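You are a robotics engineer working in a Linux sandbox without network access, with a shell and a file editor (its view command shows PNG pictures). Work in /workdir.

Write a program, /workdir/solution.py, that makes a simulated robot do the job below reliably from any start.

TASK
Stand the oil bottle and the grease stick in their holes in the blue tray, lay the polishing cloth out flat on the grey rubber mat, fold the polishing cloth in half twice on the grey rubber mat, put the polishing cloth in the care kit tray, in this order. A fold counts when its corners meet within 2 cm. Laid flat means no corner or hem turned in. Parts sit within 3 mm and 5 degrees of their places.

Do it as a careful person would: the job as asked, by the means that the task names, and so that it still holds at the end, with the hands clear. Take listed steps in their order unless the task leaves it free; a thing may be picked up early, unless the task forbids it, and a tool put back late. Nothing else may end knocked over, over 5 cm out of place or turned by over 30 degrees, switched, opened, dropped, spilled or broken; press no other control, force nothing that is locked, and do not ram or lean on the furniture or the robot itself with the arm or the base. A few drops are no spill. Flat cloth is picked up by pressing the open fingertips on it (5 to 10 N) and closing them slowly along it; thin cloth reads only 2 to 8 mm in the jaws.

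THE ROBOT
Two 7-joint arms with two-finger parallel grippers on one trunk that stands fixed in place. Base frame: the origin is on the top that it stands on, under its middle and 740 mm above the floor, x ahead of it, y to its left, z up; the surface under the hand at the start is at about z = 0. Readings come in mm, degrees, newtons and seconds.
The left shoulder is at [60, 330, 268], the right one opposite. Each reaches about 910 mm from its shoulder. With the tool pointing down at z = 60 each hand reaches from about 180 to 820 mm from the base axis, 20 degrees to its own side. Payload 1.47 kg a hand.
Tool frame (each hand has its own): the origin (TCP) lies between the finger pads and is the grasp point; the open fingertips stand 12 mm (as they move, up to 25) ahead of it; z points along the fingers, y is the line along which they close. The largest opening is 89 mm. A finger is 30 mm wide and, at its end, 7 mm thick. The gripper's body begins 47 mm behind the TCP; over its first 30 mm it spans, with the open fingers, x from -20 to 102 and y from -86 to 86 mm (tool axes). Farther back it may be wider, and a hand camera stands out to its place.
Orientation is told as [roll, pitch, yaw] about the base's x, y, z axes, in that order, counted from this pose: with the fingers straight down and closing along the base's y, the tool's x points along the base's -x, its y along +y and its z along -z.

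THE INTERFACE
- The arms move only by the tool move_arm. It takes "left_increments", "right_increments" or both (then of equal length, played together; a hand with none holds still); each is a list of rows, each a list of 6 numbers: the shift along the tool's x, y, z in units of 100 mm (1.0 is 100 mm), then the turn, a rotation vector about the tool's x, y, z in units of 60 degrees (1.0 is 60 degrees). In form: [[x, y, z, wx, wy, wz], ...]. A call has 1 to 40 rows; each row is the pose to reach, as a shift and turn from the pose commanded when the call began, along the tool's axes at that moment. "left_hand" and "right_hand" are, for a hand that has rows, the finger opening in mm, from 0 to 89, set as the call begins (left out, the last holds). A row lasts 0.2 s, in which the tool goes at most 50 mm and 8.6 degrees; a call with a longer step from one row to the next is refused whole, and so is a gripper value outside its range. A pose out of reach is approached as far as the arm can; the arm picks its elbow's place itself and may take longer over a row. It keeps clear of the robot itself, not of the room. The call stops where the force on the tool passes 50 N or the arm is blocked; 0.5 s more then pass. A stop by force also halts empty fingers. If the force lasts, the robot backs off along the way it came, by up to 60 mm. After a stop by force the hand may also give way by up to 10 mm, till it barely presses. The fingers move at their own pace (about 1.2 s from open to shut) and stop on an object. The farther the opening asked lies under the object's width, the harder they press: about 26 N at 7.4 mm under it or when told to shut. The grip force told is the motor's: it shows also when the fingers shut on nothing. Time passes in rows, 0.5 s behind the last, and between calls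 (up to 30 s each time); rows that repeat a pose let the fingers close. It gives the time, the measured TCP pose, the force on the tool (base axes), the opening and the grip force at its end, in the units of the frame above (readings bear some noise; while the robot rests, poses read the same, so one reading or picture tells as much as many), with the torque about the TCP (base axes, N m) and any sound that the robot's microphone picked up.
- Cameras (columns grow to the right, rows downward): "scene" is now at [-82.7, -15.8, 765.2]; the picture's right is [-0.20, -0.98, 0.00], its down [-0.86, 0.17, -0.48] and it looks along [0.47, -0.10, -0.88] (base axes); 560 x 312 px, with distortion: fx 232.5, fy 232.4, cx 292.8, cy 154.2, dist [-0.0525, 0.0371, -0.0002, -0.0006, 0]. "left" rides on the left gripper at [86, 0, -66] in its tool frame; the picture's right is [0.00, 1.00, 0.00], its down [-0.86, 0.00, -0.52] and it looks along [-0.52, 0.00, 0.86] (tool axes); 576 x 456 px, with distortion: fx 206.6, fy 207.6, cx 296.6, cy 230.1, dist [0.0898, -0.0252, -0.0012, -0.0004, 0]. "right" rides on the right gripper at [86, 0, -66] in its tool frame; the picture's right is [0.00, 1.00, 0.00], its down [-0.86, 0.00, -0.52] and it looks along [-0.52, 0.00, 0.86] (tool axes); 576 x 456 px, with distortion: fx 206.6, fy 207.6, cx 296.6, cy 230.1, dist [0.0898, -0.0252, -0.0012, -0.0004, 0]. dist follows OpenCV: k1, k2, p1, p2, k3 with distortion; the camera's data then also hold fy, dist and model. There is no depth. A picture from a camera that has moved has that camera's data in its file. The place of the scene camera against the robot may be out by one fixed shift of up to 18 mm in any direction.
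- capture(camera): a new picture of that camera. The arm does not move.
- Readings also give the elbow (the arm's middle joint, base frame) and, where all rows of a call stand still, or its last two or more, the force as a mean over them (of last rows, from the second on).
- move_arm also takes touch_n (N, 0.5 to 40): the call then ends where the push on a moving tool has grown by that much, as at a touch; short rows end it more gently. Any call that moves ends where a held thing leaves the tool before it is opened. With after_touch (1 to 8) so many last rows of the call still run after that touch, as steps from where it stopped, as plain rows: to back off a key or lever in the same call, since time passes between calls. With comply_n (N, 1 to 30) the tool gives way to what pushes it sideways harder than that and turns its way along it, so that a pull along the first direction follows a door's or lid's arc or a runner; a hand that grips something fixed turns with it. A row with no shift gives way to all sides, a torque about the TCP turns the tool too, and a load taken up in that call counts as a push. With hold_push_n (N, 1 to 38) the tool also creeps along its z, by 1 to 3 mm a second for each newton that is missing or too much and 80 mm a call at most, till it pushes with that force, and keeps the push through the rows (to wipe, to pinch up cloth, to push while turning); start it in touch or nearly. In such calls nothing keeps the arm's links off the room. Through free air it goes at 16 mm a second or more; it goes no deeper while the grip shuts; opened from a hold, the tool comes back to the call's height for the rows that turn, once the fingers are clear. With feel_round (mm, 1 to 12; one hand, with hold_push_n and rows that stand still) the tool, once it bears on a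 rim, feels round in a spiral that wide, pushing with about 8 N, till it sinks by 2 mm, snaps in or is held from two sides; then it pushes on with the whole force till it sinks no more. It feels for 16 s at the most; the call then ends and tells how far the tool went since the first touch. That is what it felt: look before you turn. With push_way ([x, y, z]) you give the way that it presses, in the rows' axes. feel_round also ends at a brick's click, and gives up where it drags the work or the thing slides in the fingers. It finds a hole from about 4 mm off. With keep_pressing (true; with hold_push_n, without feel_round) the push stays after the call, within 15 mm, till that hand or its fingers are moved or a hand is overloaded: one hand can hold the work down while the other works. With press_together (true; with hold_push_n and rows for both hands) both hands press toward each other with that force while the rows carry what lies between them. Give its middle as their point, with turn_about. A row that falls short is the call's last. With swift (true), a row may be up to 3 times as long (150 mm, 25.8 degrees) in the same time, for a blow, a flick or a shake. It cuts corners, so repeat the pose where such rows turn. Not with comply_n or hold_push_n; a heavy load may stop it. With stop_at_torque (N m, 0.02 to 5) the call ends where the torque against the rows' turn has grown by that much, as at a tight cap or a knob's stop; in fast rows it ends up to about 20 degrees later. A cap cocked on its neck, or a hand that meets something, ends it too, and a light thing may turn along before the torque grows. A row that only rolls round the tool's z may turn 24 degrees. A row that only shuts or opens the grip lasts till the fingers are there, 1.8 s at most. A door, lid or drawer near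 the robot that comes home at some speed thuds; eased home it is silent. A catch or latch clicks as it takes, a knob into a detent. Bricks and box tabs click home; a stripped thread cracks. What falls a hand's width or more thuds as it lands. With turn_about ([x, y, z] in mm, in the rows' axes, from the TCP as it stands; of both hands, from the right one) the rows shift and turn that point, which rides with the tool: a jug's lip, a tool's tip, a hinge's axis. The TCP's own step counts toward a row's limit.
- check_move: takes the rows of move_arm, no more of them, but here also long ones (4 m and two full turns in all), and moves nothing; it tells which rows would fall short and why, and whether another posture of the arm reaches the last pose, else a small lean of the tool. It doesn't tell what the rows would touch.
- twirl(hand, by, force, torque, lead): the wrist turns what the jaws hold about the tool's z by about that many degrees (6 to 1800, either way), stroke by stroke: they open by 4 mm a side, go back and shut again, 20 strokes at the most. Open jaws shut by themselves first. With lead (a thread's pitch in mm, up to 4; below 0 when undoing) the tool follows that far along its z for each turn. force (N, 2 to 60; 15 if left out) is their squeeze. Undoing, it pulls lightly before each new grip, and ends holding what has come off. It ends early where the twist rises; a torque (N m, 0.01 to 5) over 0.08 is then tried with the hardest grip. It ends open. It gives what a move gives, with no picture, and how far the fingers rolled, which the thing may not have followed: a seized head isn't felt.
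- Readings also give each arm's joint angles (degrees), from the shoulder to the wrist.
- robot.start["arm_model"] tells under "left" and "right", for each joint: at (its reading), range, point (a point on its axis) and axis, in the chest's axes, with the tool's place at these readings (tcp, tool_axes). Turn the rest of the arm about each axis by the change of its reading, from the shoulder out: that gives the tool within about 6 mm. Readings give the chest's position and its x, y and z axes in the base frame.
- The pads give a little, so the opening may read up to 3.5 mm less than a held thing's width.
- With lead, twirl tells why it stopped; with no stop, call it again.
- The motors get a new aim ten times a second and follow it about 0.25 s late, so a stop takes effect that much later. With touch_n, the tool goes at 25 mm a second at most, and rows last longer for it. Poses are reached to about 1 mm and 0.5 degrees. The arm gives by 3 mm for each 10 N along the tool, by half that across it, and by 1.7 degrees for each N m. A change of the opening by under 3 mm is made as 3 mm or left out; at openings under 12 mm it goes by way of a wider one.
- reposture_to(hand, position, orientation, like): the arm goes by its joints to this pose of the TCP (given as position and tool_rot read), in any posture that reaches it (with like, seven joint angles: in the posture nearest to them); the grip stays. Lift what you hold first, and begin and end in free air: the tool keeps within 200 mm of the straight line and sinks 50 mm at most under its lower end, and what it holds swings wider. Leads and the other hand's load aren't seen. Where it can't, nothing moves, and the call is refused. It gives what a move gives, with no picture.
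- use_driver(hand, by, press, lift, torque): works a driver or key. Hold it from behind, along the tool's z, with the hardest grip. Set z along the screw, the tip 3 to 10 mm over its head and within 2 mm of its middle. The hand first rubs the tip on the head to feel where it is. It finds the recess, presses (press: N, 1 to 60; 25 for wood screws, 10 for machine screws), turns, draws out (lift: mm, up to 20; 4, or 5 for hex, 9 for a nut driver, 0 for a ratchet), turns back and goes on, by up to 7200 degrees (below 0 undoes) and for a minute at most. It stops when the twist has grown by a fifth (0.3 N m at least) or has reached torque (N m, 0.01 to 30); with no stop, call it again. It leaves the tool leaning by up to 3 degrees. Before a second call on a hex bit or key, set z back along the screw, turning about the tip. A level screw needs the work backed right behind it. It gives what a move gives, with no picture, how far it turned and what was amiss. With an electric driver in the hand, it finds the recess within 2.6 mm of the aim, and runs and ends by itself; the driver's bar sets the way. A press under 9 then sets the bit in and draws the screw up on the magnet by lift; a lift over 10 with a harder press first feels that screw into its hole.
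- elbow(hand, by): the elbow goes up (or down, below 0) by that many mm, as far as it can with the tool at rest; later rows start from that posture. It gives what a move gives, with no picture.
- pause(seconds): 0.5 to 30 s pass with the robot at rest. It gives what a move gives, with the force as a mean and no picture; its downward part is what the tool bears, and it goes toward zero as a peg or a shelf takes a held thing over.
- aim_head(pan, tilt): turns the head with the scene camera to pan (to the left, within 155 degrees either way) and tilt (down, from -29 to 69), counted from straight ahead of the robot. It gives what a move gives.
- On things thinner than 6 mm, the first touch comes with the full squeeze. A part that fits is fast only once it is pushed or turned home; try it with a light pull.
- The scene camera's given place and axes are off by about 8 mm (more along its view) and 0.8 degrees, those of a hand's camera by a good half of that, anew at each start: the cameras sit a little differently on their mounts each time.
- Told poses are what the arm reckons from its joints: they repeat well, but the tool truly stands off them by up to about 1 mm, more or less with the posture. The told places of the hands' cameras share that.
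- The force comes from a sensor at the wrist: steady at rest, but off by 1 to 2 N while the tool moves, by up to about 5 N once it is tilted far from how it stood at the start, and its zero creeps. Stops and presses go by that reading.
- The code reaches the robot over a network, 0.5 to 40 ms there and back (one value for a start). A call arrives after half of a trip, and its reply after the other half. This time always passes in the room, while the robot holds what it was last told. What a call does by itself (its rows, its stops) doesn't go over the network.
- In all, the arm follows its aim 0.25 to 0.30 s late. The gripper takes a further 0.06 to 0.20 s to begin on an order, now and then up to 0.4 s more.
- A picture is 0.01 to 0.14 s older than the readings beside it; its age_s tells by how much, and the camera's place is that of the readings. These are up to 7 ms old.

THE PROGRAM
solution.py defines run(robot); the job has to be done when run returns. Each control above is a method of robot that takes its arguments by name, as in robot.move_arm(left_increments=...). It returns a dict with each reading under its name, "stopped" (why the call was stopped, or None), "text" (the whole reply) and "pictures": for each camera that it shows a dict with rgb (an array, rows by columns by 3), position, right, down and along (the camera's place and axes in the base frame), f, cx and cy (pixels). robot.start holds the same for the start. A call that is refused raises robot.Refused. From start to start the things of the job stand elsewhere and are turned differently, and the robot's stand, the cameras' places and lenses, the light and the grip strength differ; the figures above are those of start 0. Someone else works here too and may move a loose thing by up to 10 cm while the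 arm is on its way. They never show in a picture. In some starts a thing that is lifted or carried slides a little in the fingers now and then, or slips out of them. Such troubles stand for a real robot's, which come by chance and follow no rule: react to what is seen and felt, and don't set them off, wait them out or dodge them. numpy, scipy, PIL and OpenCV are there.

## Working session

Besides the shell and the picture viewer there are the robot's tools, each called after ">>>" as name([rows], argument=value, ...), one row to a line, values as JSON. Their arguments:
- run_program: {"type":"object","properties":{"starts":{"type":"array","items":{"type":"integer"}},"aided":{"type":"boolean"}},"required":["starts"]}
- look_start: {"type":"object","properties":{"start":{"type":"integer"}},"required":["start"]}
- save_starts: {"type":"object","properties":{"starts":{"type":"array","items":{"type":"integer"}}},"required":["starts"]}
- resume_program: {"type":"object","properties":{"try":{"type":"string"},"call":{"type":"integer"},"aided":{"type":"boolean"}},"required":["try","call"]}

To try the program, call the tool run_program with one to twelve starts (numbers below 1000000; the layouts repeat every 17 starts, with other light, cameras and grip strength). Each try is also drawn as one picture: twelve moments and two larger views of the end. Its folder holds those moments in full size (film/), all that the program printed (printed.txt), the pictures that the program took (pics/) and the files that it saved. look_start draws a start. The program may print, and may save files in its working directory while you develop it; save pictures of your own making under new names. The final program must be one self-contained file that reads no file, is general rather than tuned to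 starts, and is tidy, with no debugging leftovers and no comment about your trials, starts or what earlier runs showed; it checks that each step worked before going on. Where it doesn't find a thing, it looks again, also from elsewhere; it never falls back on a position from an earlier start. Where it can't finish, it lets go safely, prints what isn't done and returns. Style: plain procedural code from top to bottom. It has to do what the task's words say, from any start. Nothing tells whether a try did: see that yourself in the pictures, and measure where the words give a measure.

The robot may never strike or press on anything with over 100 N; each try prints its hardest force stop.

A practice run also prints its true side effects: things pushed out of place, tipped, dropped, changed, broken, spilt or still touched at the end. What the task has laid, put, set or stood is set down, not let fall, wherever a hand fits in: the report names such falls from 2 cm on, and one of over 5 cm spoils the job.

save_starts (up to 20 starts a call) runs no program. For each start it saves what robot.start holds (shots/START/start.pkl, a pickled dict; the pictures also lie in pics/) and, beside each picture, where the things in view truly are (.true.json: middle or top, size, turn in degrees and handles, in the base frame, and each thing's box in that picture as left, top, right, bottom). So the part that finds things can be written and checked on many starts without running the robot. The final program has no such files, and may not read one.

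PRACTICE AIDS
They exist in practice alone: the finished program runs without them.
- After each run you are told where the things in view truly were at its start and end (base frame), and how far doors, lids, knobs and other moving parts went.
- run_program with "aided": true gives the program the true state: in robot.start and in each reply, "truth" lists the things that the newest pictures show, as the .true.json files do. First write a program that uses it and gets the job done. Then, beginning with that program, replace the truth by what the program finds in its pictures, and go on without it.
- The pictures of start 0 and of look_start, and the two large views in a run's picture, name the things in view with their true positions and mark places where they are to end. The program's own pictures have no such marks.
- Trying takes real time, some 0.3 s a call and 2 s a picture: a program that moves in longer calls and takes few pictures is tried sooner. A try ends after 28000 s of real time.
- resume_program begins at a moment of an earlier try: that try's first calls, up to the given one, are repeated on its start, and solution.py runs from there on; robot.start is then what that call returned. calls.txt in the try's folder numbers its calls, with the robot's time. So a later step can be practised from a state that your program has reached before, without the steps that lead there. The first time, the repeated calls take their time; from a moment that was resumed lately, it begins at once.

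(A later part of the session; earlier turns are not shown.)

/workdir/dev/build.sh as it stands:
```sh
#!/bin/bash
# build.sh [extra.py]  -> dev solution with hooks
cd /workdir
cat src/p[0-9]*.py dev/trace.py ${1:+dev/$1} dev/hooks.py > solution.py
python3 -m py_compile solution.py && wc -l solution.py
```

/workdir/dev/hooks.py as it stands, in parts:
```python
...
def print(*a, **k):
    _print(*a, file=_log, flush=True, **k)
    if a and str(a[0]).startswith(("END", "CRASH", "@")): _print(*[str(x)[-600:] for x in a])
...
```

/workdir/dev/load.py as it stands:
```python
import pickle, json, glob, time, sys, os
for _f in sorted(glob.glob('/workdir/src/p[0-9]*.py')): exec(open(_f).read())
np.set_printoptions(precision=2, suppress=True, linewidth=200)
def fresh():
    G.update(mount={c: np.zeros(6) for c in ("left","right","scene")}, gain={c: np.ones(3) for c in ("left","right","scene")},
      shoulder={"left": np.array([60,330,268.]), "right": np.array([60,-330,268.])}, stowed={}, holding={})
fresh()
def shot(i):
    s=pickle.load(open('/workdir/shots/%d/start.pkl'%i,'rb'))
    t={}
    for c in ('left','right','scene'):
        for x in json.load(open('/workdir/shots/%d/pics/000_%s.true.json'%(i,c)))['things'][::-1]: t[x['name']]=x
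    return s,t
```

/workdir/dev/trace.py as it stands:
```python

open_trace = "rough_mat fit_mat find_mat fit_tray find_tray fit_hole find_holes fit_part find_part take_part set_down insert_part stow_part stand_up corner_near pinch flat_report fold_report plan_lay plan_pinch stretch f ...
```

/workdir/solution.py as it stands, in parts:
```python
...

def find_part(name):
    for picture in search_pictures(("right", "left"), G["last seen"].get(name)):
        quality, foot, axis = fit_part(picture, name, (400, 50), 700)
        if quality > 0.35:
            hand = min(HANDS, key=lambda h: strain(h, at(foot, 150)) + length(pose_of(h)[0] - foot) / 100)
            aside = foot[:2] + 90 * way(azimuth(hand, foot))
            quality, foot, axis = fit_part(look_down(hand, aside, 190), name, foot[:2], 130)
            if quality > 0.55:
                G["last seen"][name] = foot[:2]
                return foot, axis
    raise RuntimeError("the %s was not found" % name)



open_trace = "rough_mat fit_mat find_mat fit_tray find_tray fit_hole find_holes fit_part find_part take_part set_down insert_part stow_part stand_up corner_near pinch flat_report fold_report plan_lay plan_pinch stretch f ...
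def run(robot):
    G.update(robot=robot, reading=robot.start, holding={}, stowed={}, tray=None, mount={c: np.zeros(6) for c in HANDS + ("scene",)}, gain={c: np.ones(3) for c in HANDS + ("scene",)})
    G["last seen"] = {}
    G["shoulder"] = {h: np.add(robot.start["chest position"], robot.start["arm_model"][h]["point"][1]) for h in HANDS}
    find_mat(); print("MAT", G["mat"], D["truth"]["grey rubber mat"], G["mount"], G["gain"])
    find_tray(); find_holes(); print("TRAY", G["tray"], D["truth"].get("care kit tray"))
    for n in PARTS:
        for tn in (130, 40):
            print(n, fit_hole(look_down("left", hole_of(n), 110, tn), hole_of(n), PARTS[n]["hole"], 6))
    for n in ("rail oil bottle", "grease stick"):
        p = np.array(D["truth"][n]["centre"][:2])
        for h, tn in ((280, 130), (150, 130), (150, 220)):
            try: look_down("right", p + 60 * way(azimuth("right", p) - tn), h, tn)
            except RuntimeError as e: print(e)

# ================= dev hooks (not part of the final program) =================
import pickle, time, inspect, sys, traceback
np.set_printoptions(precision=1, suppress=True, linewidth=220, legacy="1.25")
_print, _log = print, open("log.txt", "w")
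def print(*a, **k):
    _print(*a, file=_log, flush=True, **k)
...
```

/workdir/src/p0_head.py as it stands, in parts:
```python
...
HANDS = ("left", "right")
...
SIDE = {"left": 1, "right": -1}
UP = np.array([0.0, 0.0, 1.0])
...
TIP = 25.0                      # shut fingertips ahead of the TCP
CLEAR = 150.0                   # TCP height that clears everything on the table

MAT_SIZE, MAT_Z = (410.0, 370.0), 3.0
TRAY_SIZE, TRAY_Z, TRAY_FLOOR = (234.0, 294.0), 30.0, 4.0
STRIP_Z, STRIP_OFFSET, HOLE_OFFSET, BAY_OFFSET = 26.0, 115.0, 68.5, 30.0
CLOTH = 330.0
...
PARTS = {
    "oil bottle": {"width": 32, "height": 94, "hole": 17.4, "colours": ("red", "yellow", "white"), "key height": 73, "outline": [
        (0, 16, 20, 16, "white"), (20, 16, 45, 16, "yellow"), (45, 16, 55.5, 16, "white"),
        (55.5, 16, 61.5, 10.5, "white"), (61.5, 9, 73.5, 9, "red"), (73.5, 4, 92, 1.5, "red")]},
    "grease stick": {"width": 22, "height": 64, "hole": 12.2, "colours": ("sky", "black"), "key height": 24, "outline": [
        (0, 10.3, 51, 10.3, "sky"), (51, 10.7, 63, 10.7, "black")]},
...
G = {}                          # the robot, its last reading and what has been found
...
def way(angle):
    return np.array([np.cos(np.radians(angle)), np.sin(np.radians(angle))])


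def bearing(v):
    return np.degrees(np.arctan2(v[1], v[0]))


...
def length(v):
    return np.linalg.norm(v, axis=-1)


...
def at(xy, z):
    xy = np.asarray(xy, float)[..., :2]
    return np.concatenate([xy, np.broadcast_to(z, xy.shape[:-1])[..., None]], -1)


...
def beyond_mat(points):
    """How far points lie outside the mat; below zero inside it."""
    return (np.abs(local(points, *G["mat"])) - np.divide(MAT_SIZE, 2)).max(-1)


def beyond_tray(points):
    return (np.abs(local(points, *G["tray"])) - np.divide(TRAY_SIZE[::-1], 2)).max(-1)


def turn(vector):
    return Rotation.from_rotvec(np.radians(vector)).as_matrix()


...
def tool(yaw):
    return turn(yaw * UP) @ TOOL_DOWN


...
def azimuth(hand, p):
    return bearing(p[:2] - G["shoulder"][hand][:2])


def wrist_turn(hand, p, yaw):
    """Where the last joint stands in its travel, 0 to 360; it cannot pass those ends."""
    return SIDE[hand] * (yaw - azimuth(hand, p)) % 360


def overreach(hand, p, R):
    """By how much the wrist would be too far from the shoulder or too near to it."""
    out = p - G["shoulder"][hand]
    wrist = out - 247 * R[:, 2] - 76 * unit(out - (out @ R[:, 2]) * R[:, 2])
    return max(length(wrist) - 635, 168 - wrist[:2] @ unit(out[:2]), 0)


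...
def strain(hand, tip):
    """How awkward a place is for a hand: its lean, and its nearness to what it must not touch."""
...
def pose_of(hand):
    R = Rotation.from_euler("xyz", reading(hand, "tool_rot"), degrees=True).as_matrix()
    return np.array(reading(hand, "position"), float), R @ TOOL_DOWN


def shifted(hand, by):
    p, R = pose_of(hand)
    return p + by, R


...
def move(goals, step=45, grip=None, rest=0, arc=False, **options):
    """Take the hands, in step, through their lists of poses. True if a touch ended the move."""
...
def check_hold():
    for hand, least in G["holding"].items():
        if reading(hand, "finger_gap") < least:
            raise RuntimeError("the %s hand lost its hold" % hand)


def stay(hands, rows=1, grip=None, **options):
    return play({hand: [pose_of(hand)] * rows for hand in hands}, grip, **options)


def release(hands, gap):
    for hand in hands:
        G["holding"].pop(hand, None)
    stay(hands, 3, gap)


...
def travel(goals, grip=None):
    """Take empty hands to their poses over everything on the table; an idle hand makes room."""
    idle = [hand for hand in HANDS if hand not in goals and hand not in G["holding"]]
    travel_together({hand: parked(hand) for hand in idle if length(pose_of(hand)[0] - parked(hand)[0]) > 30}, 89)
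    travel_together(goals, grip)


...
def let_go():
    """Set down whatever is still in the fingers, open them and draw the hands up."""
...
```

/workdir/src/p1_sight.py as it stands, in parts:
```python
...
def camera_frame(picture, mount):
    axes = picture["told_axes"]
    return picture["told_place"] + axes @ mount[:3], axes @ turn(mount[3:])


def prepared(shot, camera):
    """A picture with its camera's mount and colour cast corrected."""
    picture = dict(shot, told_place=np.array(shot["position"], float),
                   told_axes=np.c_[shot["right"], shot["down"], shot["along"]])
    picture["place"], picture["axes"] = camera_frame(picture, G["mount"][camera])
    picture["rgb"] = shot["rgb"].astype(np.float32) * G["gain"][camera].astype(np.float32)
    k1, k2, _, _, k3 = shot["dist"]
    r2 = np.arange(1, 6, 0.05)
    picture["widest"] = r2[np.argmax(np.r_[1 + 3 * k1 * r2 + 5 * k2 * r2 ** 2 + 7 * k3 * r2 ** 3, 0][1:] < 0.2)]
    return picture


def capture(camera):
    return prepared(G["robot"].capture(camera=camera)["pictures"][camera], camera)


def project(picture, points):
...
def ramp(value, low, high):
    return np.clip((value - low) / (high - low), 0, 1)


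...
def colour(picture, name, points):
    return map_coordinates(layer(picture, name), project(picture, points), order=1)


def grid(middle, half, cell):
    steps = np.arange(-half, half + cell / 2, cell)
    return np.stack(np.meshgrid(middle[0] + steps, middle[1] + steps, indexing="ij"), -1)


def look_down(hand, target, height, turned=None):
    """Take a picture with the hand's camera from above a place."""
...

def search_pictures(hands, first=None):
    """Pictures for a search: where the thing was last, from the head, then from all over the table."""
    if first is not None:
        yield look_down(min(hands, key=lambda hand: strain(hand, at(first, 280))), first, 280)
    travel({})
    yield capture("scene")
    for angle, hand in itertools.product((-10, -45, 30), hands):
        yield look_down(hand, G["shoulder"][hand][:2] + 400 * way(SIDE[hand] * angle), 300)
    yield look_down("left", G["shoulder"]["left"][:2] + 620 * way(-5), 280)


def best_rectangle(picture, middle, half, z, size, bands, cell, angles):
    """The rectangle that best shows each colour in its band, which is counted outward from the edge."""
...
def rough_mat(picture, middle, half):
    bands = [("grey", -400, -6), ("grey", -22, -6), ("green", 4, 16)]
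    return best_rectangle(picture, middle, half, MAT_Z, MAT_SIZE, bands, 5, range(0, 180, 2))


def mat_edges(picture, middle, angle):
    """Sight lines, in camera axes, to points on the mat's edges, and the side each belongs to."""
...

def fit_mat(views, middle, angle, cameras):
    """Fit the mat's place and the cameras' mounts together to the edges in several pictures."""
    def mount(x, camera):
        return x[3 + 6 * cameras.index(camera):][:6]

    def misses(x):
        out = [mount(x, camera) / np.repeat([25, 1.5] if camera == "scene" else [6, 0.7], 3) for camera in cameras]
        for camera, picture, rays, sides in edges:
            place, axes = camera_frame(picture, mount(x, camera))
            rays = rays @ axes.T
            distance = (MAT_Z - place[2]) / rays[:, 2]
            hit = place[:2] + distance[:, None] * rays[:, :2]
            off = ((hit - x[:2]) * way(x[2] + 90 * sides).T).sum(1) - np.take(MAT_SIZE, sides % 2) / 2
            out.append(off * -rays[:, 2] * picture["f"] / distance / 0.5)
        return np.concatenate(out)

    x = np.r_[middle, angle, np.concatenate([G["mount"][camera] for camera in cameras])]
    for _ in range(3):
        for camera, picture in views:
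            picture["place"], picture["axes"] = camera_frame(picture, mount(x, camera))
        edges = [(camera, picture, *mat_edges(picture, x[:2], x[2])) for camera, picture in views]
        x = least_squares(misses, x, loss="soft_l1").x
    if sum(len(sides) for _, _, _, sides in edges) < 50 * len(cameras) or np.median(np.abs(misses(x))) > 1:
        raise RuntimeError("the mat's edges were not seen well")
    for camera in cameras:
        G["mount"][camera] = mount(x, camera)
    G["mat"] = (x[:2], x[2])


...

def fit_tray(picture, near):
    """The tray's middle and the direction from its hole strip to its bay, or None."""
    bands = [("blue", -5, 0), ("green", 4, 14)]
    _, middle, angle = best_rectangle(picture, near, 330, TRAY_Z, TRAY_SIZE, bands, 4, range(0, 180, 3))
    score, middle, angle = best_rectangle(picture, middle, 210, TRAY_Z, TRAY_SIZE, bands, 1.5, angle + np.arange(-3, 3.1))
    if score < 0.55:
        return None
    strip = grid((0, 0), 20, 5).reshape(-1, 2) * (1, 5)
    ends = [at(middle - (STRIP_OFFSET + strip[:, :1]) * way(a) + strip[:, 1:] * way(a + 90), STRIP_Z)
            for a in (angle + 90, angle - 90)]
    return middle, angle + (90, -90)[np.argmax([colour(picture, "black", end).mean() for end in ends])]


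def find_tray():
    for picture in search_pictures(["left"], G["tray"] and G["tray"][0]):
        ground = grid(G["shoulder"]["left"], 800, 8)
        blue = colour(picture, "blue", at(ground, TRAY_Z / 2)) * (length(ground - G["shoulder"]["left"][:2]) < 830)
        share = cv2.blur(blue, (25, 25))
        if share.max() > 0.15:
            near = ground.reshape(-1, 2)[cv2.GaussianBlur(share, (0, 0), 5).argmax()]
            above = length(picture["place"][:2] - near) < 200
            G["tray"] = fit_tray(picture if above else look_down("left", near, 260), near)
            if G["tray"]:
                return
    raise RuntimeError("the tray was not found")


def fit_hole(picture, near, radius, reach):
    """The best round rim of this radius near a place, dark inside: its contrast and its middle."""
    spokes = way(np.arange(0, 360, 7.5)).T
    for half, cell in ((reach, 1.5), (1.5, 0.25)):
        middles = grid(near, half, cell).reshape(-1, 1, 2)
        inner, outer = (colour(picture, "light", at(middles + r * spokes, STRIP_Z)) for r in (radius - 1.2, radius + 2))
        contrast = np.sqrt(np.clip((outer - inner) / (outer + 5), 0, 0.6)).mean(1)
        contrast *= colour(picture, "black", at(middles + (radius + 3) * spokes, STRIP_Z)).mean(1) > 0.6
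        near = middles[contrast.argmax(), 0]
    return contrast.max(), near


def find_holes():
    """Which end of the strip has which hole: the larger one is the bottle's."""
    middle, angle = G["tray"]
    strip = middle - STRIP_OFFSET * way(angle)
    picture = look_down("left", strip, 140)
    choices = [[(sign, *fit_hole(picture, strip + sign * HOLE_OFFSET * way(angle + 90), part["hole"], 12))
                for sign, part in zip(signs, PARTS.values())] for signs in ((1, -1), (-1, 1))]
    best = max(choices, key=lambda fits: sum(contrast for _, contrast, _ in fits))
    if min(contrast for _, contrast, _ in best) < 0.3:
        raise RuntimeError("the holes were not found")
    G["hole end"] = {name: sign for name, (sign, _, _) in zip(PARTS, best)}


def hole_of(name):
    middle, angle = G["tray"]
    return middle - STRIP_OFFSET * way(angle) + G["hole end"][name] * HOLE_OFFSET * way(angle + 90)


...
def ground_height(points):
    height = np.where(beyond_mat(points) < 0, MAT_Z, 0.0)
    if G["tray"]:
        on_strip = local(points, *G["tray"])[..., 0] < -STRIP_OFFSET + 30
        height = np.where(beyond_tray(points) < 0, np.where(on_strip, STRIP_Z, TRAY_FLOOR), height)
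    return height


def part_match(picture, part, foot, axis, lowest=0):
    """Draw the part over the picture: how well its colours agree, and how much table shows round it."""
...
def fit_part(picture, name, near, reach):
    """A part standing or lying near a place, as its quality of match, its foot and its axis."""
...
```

View /workdir/tmp/a.png

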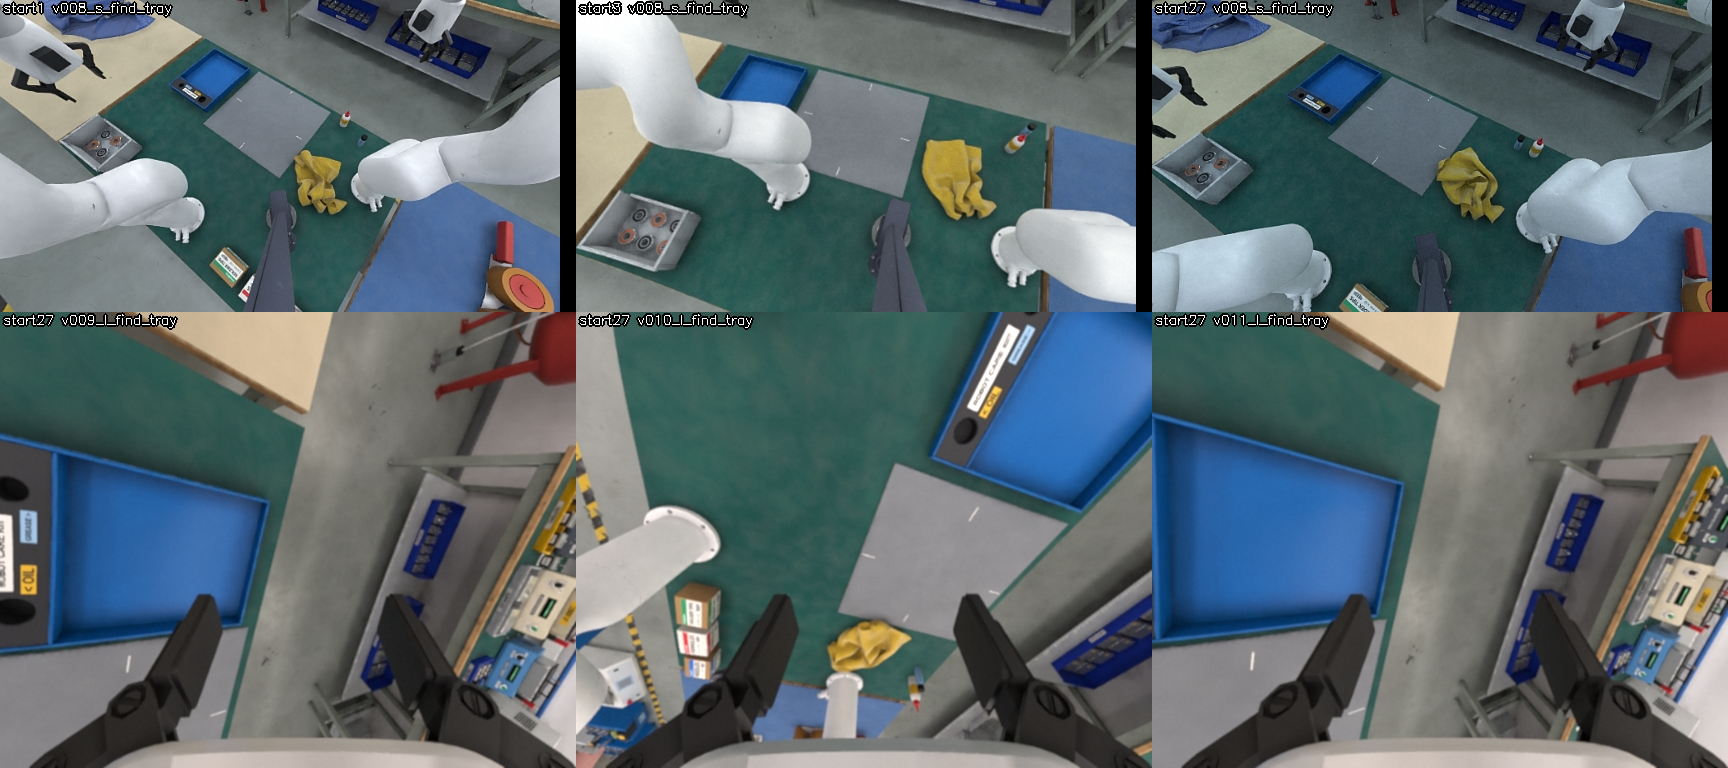

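```bash
cd /workdir; python3 - <<'E'
s=open('src/p1_sight.py').read()
s=s.replace('''def prepared(shot, camera):
    """A picture with its camera's mount and colour cast corrected."""
    picture = dict(shot, told_place=np.array(shot["position"], float),''','''def prepared(shot, camera):
    """A picture with its camera's mount and colour cast corrected."""
    picture = dict(shot, camera=camera, told_place=np.array(shot["position"], float),''')
a=s.index('def fit_mat('); b=s.index('def fit_hole(')
s=s[:a]+'''def fit_mat(pictures, middle, angle):
    """Fit the mat's place and the cameras' mounts together to the edges in several pictures."""
    cameras = sorted({picture["camera"] for picture in pictures})

    def mount(x, camera):
        return x[3 + 6 * cameras.index(camera):][:6]

    def misses(x):
        out = [mount(x, camera) / np.repeat([25, 1.5] if camera == "scene" else [6, 0.7], 3) for camera in cameras]
        for picture, (rays, sides) in zip(pictures, edges):
            place, axes = camera_frame(picture, mount(x, picture["camera"]))
            rays = rays @ axes.T
            distance = (MAT_Z - place[2]) / rays[:, 2]
            hit = place[:2] + distance[:, None] * rays[:, :2]
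            off = ((hit - x[:2]) * way(x[2] + 90 * sides).T).sum(1) - np.take(MAT_SIZE, sides % 2) / 2
            out.append(off * -rays[:, 2] * picture["f"] / distance / 0.5)
        return np.concatenate(out)

    x = np.r_[middle, angle, np.concatenate([G["mount"][camera] for camera in cameras])]
    for _ in range(3):
        for picture in pictures:
            picture["place"], picture["axes"] = camera_frame(picture, mount(x, picture["camera"]))
        edges = [mat_edges(picture, x[:2], x[2]) for picture in pictures]
        x = least_squares(misses, x, loss="soft_l1").x
    if sum(len(sides) for _, sides in edges) < 50 * len(cameras) or np.median(np.abs(misses(x))) > 1:
        raise RuntimeError("the mat's edges were not seen well")
    G["mount"].update({camera: mount(x, camera) for camera in cameras})
    G["mat"] = (x[:2], x[2])


def balance(picture, middle):
    """Take the mat's grey as the camera's measure of colour."""
    spots = at(grid(middle, 150, 15).reshape(-1, 2), MAT_Z)
    pixels = project(picture, spots[colour(picture, "grey", spots) > 0.8]).round().astype(int)
    if pixels.shape[1] > 20:
        G["gain"][picture["camera"]] *= np.array([130, 135, 140]) / np.median(picture["rgb"][tuple(pixels)], 0)


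def find_mat():
    for first in search_pictures(HANDS):
        score, first_middle, angle = rough_mat(first, (400, 100), 650)
        if score > 0.62:
            break
    else:
        raise RuntimeError("the mat was not found")
    pictures, middle = [], first_middle
    for hand in ("right", "left"):
        pictures.append(look_down(hand, middle, 310, 130))
        _, middle, angle = rough_mat(pictures[-1], middle, 330)
        balance(pictures[-1], middle)
        corners = [middle + a * 150 * way(angle) + b * 130 * way(angle + 90) for a in (-1, 1) for b in (-1, 1)]
        corners.sort(key=lambda corner: abs(length(corner - G["shoulder"][hand][:2]) - 460))
        pictures += [look_down(hand, corners[0], 210, 40), look_down(hand, corners[1], 130, 220)]
    if first["camera"] == "scene":
        balance(first, first_middle)
        G["mount"]["scene"][:3] += first["told_axes"].T @ at(middle - first_middle, 0)
        pictures.append(first)
    fit_mat(pictures, middle, angle)


# ---------------------------------------------------------------- the tray

'''+s[b:]
a=s.index('def find_holes('); b=s.index('def hole_of(')
s=s[:a]+'''def fit_tray(picture, near):
    """The tray's middle and the direction from its hole strip to its bay, or None."""
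    bands = [("blue", -5, 0), ("green", 4, 14)]
    _, middle, angle = best_rectangle(picture, near, 330, TRAY_Z, TRAY_SIZE, bands, 4, range(0, 180, 3))
    score, middle, angle = best_rectangle(picture, middle, 210, TRAY_Z, TRAY_SIZE, bands, 1.5, angle + np.arange(-3, 3.1))
    strip = grid((0, 0), 20, 5).reshape(-1, 2) * (1, 5)
    ends = [at(middle - (STRIP_OFFSET + strip[:, :1]) * way(a) + strip[:, 1:] * way(a + 90), STRIP_Z)
            for a in (angle + 90, angle - 90)]
    dark = [colour(picture, "black", end).mean() for end in ends]
    return (middle, angle + (90, -90)[np.argmax(dark)]) if score > 0.5 and max(dark) > 0.25 else None


def tell_holes(picture, middle, angle):
    """Which end of the strip has which part's hole, told by their sizes, or None."""
    def contrasts(ends):
        return [fit_hole(picture, middle - STRIP_OFFSET * way(angle) + end * HOLE_OFFSET * way(angle + 90),
                         part["hole"], 9)[0] for end, part in zip(ends, PARTS.values())]
    ends = max(((1, -1), (-1, 1)), key=lambda ends: sum(contrasts(ends)))
    return dict(zip(PARTS, ends)) if min(contrasts(ends)) > 0.3 else None


def find_tray():
    bands = [("blue", -400, -5), ("green", 8, 25)]
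    for picture in search_pictures(["left"], G["tray"] and G["tray"][0]):
        score, near, _ = best_rectangle(picture, G["shoulder"]["left"][:2] + (250, 0), 620, TRAY_Z / 2, TRAY_SIZE,
                                        bands, 6, range(0, 180, 6))
        if score > 0.45:
            if picture["camera"] == "scene" or length(picture["place"][:2] - near) > 200:
                picture = look_down("left", near, 280)
            tray = fit_tray(picture, near)
            G["hole end"] = G["hole end"] or tray and tell_holes(picture, *tray)
            if tray and G["hole end"]:
                G["tray"] = tray
                G["stowed"] = {name: hole_of(name) for name in G["stowed"]}
                return
    raise RuntimeError("the tray was not found")


'''+s[b:]
s=s.replace('''def search_pictures(hands, first=None):''','''def survey():
    travel({})
    G["survey"] = capture("scene")
    return G["survey"]


def search_pictures(hands, first=None):''').replace('''    travel({})
    yield capture("scene")
''','''    yield survey()
''')
s+='''

def find_part(name):
    """A part's foot and axis, from the first picture that shows it well."""
    for picture in search_pictures(("right", "left")):
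        quality, foot, axis = fit_part(picture, name, (400, 50), 700)
        if 0.5 < quality < 0.82:
            hand = min(HANDS, key=lambda h: strain(h, at(foot, 150)) + length(G["shoulder"][h] - foot) / 100)
            aside = foot[:2] + 100 * way(azimuth(hand, foot) + SIDE[hand] * -30)
            quality, foot, axis = fit_part(look_down(hand, aside, 190, 150), name, foot[:2], 130)
        if quality > 0.82:
            return foot, axis
    raise RuntimeError("the %s was not found" % name)


# ---------------------------------------------------------------- the cloth's outline

def cloth_outline(picture, near, half, z=MAT_Z + 1, cell=1.0):
    """The edge of the largest yellow patch, anticlockwise, with a point to each mm."""
    ground = grid(near, half, cell)
    yellow = cv2.GaussianBlur(colour(picture, "yellow", at(ground, z)), (0, 0), 0.8) > 0.5
    contours = cv2.findContours(np.uint8(yellow), cv2.RETR_EXTERNAL, cv2.CHAIN_APPROX_NONE)[0]
    contour = max(contours, key=cv2.contourArea, default=None)
    if contour is None or cv2.contourArea(contour) * cell ** 2 < 6000:
        return None
    points = ground[0, 0] + cell * contour[:, 0, ::-1]
    points = points[::1 if area(points) > 0 else -1]
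    run = np.r_[0, np.cumsum(length(np.roll(points, -1, 0) - points))]
    return np.stack([np.interp(np.arange(0, run[-1]), run, np.r_[x, x[0]]) for x in points.T], 1)


def area(outline):
    x, y = outline.T
    return (x @ np.roll(y, -1) - y @ np.roll(x, -1)) / 2
'''
open('src/p1_sight.py','w').write(s)
E
cat > src/p2_parts.py <<'E'


# ---------------------------------------------------------------- carrying the bottle and the stick

def things_around(name):
    """What a hand with this part has to keep clear of, as rows of x, y, height and radius."""
    things = [(*G["shoulder"][hand][:2], 400, 70) for hand in HANDS]
    for other, part in PARTS.items():
        if other in G["stowed"]:
            things.append((*G["stowed"][other], TRAY_FLOOR + part["height"], part["width"] / 2))
        elif other != name:
            quality, foot, _ = fit_part(G["survey"], other, (400, 50), 700)
            things += [(*foot[:2], part["height"], part["width"] / 2)] if quality > 0.6 else []
    outline = cloth_outline(G["survey"], (350, 50), 550, 10, 3)
    return np.array(things + ([] if outline is None else [(*point, 35, 0) for point in outline[::15]]))


def crowding(points, things, room):
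    """By how much each point comes nearer than room to the nearest thing."""
    return np.maximum(room + things[:, 3] - length(points[..., None, :2] - things[:, :2]), 0).max(-1)


def holding_pose(hand, grasp, foot, axis=UP):
    """The hand's pose on a part. It pitches about the line along which the fingers close."""
    hold = foot + grasp["height"] * axis
    turned, pitch = (grasp["turned"], grasp["pitch"]) if axis[2] else (grasp["turned lying"], grasp["pitch"] - 90)
    R = tool(azimuth(hand, hold) + SIDE[hand] * turned) @ turn((0, pitch, 0))
    return hold - grasp["depth"] * R[:, 2], R


def plan_grasp(hand, name, foot, axis, goal, things):
    """The cost and the make of the best grasp that takes a part from where it is to stand at goal."""
    def cost(grasp):
        total = abs(grasp["pitch"]) / 2 + abs(grasp["turned"] - 150) / 30
        total += 5 * max(abs(grasp.get("turned lying", 180) - 180) - 165, 0)
        for p, R in (holding_pose(hand, grasp, foot, axis), holding_pose(hand, grasp, goal)):
            points = (p + GRIPPER @ R.T)[:, None]
            inside = np.minimum(things[:, 3] - length(points[..., :2] - things[:, :2]), things[:, 2] - points[..., 2])
            total += 5 * overreach(hand, p, R) + 2 * max(inside.max() + 22, 0)
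        return total

    if axis[2]:
        grasps = [{"pitch": pitch, "turned": turned, "depth": 12,
                   "height": TRAY_Z + way(abs(pitch)) @ (TIP - 12, 15)}
                  for pitch in range(-32, 33, 8) for turned in range(45, 316, 15)]
    else:
        grasps = [{"pitch": 75, "turned": 180, "depth": 31 - PARTS[name]["width"] / 2, "height": 43,
                   "turned lying": wrist_turn(hand, foot + 43 * axis, bearing(axis) + 180)}]
    best = min(grasps, key=cost)
    return cost(best), best


def plan_route(start, end, things):
    """Places every 20 mm or so of a way over the table, straight or with one bend, that has room to spare."""
    bends = grid((start + end) / 2, 210, 30).reshape(-1, 1, 2)
    count = int(length(end - start) / 40) + 2
    steps = np.arange(1, count + 1)[:, None] / count
    routes = np.concatenate([start + steps * (bends - start), bends + steps * (end - bends)], 1)
    table = (colour(G["survey"], "green", at(routes, 0)) > 0.5) | (ground_height(routes) > 0)
    cost = length(bends[:, 0] - start) + length(bends[:, 0] - end)
    cost *= 1 + (crowding(routes, things, 55) / 4 + ~table).mean(1)
    return routes[cost.argmin()]


def take_part(hand, name, foot, axis, goal, things):
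    """Look at a part from just above it until it stays put, then grip it. Gives the grasp and where it was."""
    part = PARTS[name]
    for _ in range(4):
        grasp = plan_grasp(hand, name, foot, axis, goal, things)[1]
        p, R = holding_pose(hand, grasp, foot, axis)
        travel({hand: (p + HOVER * UP, R)}, grip=part["width"] + 24)
        quality, seen_foot, seen_axis = fit_part(capture(hand), name, foot[:2], 150)
        if quality < 0.75:
            raise RuntimeError("the %s is no longer where it was" % name)
        settled = length(seen_foot - foot) < 12 and length(seen_axis - axis) < 0.12
        foot, axis = seen_foot, seen_axis
        if settled:
            break
    else:
        raise RuntimeError("the %s was not seen twice in one place" % name)
    p, R = holding_pose(hand, grasp, foot, axis)
    move({hand: [(p + HOVER * UP, R)]})
    if move({hand: [(p, R)]}, step=5, touch_n=5) and pose_of(hand)[0][2] > p[2] + 4:
        raise RuntimeError("the fingers touched something beside the %s" % name)
    stay([hand], grip=part["width"] - 9)
    G["holding"][hand] = part["width"] - 6
    check_hold()
    return grasp, foot, axis


def carry(hand, grasp, foot, axis, route):
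    """Carry a part close over the table, and higher only at the tray."""
    def height(place):
        low = max(foot[2], MAT_Z) + 14
        return low + ramp(beyond_tray(place), 85, 45) * max(TRAY_Z + 11 - low, 0) if G["tray"] else low
    move({hand: [holding_pose(hand, grasp, at(place, height(place)), axis) for place in [foot[:2], *route]]}, step=25)


def set_down(hand, name, grasp, foot):
    if not move({hand: [holding_pose(hand, grasp, foot - 8 * UP)]}, step=4, touch_n=3):
        raise RuntimeError("the %s did not come to stand" % name)
    open_and_rise(hand, name)


def open_and_rise(hand, name):
    release([hand], PARTS[name]["width"] + 20)
    move({hand: [shifted(hand, HOVER * UP)]}, step=30)


def relay_part(name, foot, axis, things):
    """Stand a part on the mat, where the left hand can take it."""
    spots = grid(G["mat"][0], 160, 40).reshape(-1, 2)
    spot = at(min(spots[beyond_mat(spots) < -60], key=lambda spot: (
        sum(strain(hand, at(spot, 30)) for hand in HANDS) + crowding(spot, things, 120)
        + length(spot - foot[:2]) / 10 + max(length(spot - G["shoulder"]["left"][:2]) - 560, 0))), MAT_Z)
    hand = min(HANDS, key=lambda hand: plan_grasp(hand, name, foot, axis, spot, things)[0] - SIDE[hand] * foot[1] / 10)
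    grasp, foot, axis = take_part(hand, name, foot, axis, spot, things)
    carry(hand, grasp, foot, axis, plan_route(foot[:2], spot[:2], things))
    if not axis[2]:
        move({hand: [shifted(hand, 30 * UP), holding_pose(hand, grasp, spot + 18 * UP)]})
    set_down(hand, name, grasp, spot)
    return spot


def seat_part(name, grasp):
    """With the part held beside its hole: look where the hole is, and lower the part into it."""
    contrast, hole = fit_hole(capture("left"), hole_of(name), PARTS[name]["hole"], 12)
    if contrast < 0.4:
        raise RuntimeError("the hole for the %s was not seen" % name)
    p, R = holding_pose("left", grasp, at(hole, TRAY_FLOOR))
    move({"left": [(p + 37 * UP, R), (p + 30 * UP, R)]}, step=20, rest=1)
    move({"left": [(p - 5 * UP, R)]}, step=3, touch_n=4)
    if pose_of("left")[0][2] > p[2] + 4:
        stay(["left"], 3, hold_push_n=10, feel_round=6, push_way=(R.T @ -UP).tolist())
    check_hold()
    if pose_of("left")[0][2] > p[2] + 14:
        raise RuntimeError("the %s did not go into its hole" % name)
    return hole


def insert_part(name, foot, things):
    grasp, foot, _ = take_part("left", name, foot, UP, at(hole_of(name), TRAY_FLOOR), things)
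    beside = hole_of(name) + 50 * way(azimuth("left", hole_of(name)) + grasp["turned"])
    route = plan_route(foot[:2], beside, things)
    carry("left", grasp, foot, UP, route)
    try:
        hole = seat_part(name, grasp)
    except RuntimeError:
        move({"left": [shifted("left", 25 * UP)]}, step=15)
        carry("left", grasp, at(beside, MAT_Z), UP, [*route[::-1], foot[:2]])
        set_down("left", name, grasp, foot)
        raise
    open_and_rise("left", name)
    return hole


def stands_in_hole(name, hole, picture):
    return part_match(picture, PARTS[name], at(hole, TRAY_FLOOR), UP, STRIP_Z - TRAY_FLOOR)[0] > 0.7


def stow_part(name):
    foot, axis = find_part(name)
    things = things_around(name)
    if not axis[2] or foot[1] < -150 or strain("left", foot + 30 * UP) > 20:
        foot = relay_part(name, foot, axis, things)
    find_tray()
    hole = insert_part(name, foot, things)
    if not stands_in_hole(name, hole, capture("left")):
        raise RuntimeError("the %s is not seen standing in its hole" % name)
    G["stowed"][name] = hole
E
python3 - <<'E'
s=open('/workdir/src/p0_head.py').read()
s=s.replace('''CLEAR = 150.0                   # TCP height that clears everything on the table
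''','''CLEAR = 150.0                   # TCP height that clears everything on the table
HOVER = 82.0                    # how far above its grasp a hand clears a part
GRIPPER = np.array([(x, y, z) for x in (-15, 15) for half, z in ((35, 22), (45, -10), (70, -47)) for y in (-half, half)]
                   + [(x, y, -47) for x in (45, 75, 102) for y in (-30, 0, 30)])
''')
open('/workdir/src/p0_head.py','w').write(s)
E
cat > dev/x2.py <<'E'


def begin(robot):
    cameras = HANDS + ("scene",)
    G.update({"robot": robot, "reading": robot.start, "holding": {}, "stowed": {}, "tray": None, "hole end": None,
              "mount": {c: np.zeros(6) for c in cameras}, "gain": {c: np.ones(3) for c in cameras},
              "shoulder": {h: np.add(robot.start["chest position"], robot.start["arm_model"][h]["point"][1]) for h in HANDS}})

def run(robot):
    begin(robot)
    find_mat()
    for name in PARTS:
        for attempt in range(3):
            try:
                stow_part(name); break
            except RuntimeError as e:
                print("@ trouble", name, e, G["reading"]["t"]); let_go()
    print("@", G["reading"]["t"])
E
sed -i 's/^open_trace = .*/open_trace = "rough_mat fit_mat find_mat fit_tray find_tray tell_holes fit_part find_part plan_grasp take_part relay_part seat_part stands_in_hole insert_part stow_part corner_near pinch flat_report fold_report plan_lay plan_pinch stretch fold flatten unfold stow_cloth".split()/' dev/trace.py; dev/build.sh x2.py
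cat > tmp/t7.py <<'E'
exec(open('/workdir/dev/load.py').read())
for run in ('1','3','12','27'):
    fs=sorted(glob.glob('runs/037_start%s/v*.pkl'%run))
    ds=[pickle.load(open(f,'rb')) for f in fs]
    last=ds[-1]; G.update(last['G']); T=last['all']['care kit tray']['centre'][:2]
    pics=[prepared(d['pic'],d['cam']) for d in ds[:7]]
    sc,mid,ang=rough_mat(pics[0],(400,100),650)
    G['mount']['scene']=np.r_[pics[0]['told_axes'].T@at(G['mat'][0]-mid,0),0,0,0]
    balance(pics[0],mid); fit_mat(pics,*G['mat'])
    G['survey']=prepared(ds[0]['pic'],'scene'); G['stowed']={}
    G['tray']=(np.array(T,float),0.0 if run=='3' else -45.0); G['hole end']={'oil bottle':-1,'grease stick':1}
    for n in PARTS:
        t=time.time()
        q,foot,axis=fit_part(G['survey'],n,(400,50),700); things=things_around(n)
        spots = grid(G["mat"][0], 160, 40).reshape(-1, 2)
        spot = at(min(spots[beyond_mat(spots) < -60], key=lambda spot: (
          sum(strain(hand, at(spot, 30)) for hand in HANDS) + crowding(spot, things, 120)
          + length(spot - foot[:2]) / 10 + max(length(spot - G["shoulder"]["left"][:2]) - 560, 0))), MAT_Z)
        print(run,n,q,foot,spot,len(things),[plan_grasp(h,n,foot,axis,spot,things) for h in HANDS])
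        r=plan_route(foot[:2],spot[:2],things); print('   ',r[len(r)//2-1],crowding(r,things,55).max())
        print('   ',plan_grasp('left',n,spot,UP,at(hole_of(n),4),things),time.time()-t)
        G['stowed'][n]=hole_of(n)
E
python3 tmp/t7.py
```

```text
957 solution.py
1 oil bottle 0.8552485870231086 [ 345.02 -312.14    0.  ] [ 381.21 -115.44    3.  ] 59 [(0.0, {'pitch': 0, 'turned': 150, 'depth': 12, 'height': np.float64(43.0)}), (0.0, {'pitch': 0, 'turned': 150, 'depth': 12, 'height': np.float64(43.0)})]
    [ 393.12 -153.79] 0.0
    (0.0, {'pitch': 0, 'turned': 150, 'depth': 12, 'height': np.float64(43.0)}) 0.6107871532440186
1 grease stick 0.7945133550994605 [ 240.52 -356.55    0.  ] [ 381.21 -115.44    3.  ] 59 [(0.0, {'pitch': 0, 'turned': 150, 'depth': 12, 'height': np.float64(43.0)}), (8.0, {'pitch': -16, 'turned': 150, 'depth': 12, 'height': np.float64(46.630962384453134)})]
    [ 310.86 -236.  ] 0.0
    (0.0, {'pitch': 0, 'turned': 150, 'depth': 12, 'height': np.float64(43.0)}) 0.29250025749206543
3 oil bottle 0.9276364019915325 [ 366.34 -291.26    0.  ] [374.85  80.27   3.  ] 60 [(0.5, {'pitch': 0, 'turned': 165, 'depth': 12, 'height': np.float64(43.0)}), (1.0, {'pitch': 0, 'turned': 180, 'depth': 12, 'height': np.float64(43.0)})]
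    [430.59 -75.49] 0.0
    (8.0, {'pitch': -16, 'turned': 150, 'depth': 12, 'height': np.float64(46.630962384453134)}) 0.4910731315612793
3 grease stick 0.708097988129522 [ 429.54 -326.55    0.  ] [414.85  80.27   3.  ] 60 [(8.0, {'pitch': 16, 'turned': 150, 'depth': 12, 'height': np.float64(46.630962384453134)}), (0.0, {'pitch': 0, 'turned': 150, 'depth': 12, 'height': np.float64(43.0)})]
    [ 422.2  -123.14] 0.0
    (0.0, {'pitch': 0, 'turned': 150, 'depth': 12, 'height': np.float64(43.0)}) 0.3102097511291504
12 oil bottle 0.8787140987468173 [ 212.63 -391.85    0.  ] [451.76   4.78   3.  ] 60 [(9.0, {'pitch': 16, 'turned': 120, 'depth': 12, 'height': np.float64(46.630962384453134)}), (np.float64(17.35365268401347), {'pitch': -24, 'turned': 165, 'depth': 12, 'height': np.float64(47.97714059549081)})]
    [ 482.2  -163.54] 27.623961593197535
    (0.0, {'pitch': 0, 'turned': 150, 'depth': 12, 'height': np.float64(43.0)}) 0.5356183052062988
12 grease stick 0.8278402644315795 [ 279.37 -385.61    0.  ] [451.76   4.78   3.  ] 60 [(8.0, {'pitch': 16, 'turned': 150, 'depth': 12, 'height': np.float64(46.630962384453134)}), (4.0, {'pitch': -8, 'turned': 150, 'depth': 12, 'height': np.float64(44.961081408041395)})]
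    [ 455.57 -160.42] 0.0
    (0.0, {'pitch': 0, 'turned': 150, 'depth': 12, 'height': np.float64(43.0)}) 0.37381577491760254
27 oil bottle 0.9117243973870424 [ 287.69 -417.01    0.  ] [451.87 -36.36   3.  ] 58 [(12.0, {'pitch': 24, 'turned': 150, 'depth': 12, 'height': np.float64(47.97714059549081)}), (np.float64(1.588306200633582), {'pitch': 0, 'turned': 135, 'depth': 12, 'height': np.float64(43.0)})]
    [489.78 -46.68] 51.57998740025065
    (0.0, {'pitch': 0, 'turned': 150, 'depth': 12, 'height': np.float64(43.0)}) 0.6238815784454346
27 grease stick 0.887995091258848 [ 323.54 -369.55    0.  ] [451.87 -36.36   3.  ] 58 [(8.0, {'pitch': 16, 'turned': 150, 'depth': 12, 'height': np.float64(46.630962384453134)}), (0.0, {'pitch': 0, 'turned': 150, 'depth': 12, 'height': np.float64(43.0)})]
    [ 387.7  -262.95] 0.0
    (0.0, {'pitch': 0, 'turned': 150, 'depth': 12, 'height': np.float64(43.0)}) 0.45741891860961914
```

```bash
cd /workdir; python3 - <<'E'
s=open('src/p2_parts.py').read()
s=s.replace('''    cost *= 1 + (crowding(routes, things, 55) / 4 + ~table).mean(1)
    return routes[cost.argmin()]''','''    tight = crowding(routes, things, 55)
    return routes[np.argmin(cost * (1 + (~table).mean(1)) + 20 * tight.max(1) + 20 * tight.mean(1))]''').replace("count = int(length(end - start) / 40) + 2","count = int(length(end - start) / 50) + 4")
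open('src/p2_parts.py','w').write(s)
E
python3 tmp/t7.py | grep '^    \['; dev/build.sh x2.py
```

```text
    [ 363.12 -153.79] 0.0
    [ 310.86 -236.  ] 0.0
    [430.59 -75.49] 0.0
    [ 422.2  -123.14] 0.0
    [542.2  -73.54] 20.769673792245555
    [ 455.57 -160.42] 0.0
    [ 369.78 -436.68] 11.421478852572307
    [ 387.7  -262.95] 0.0
957 solution.py
```

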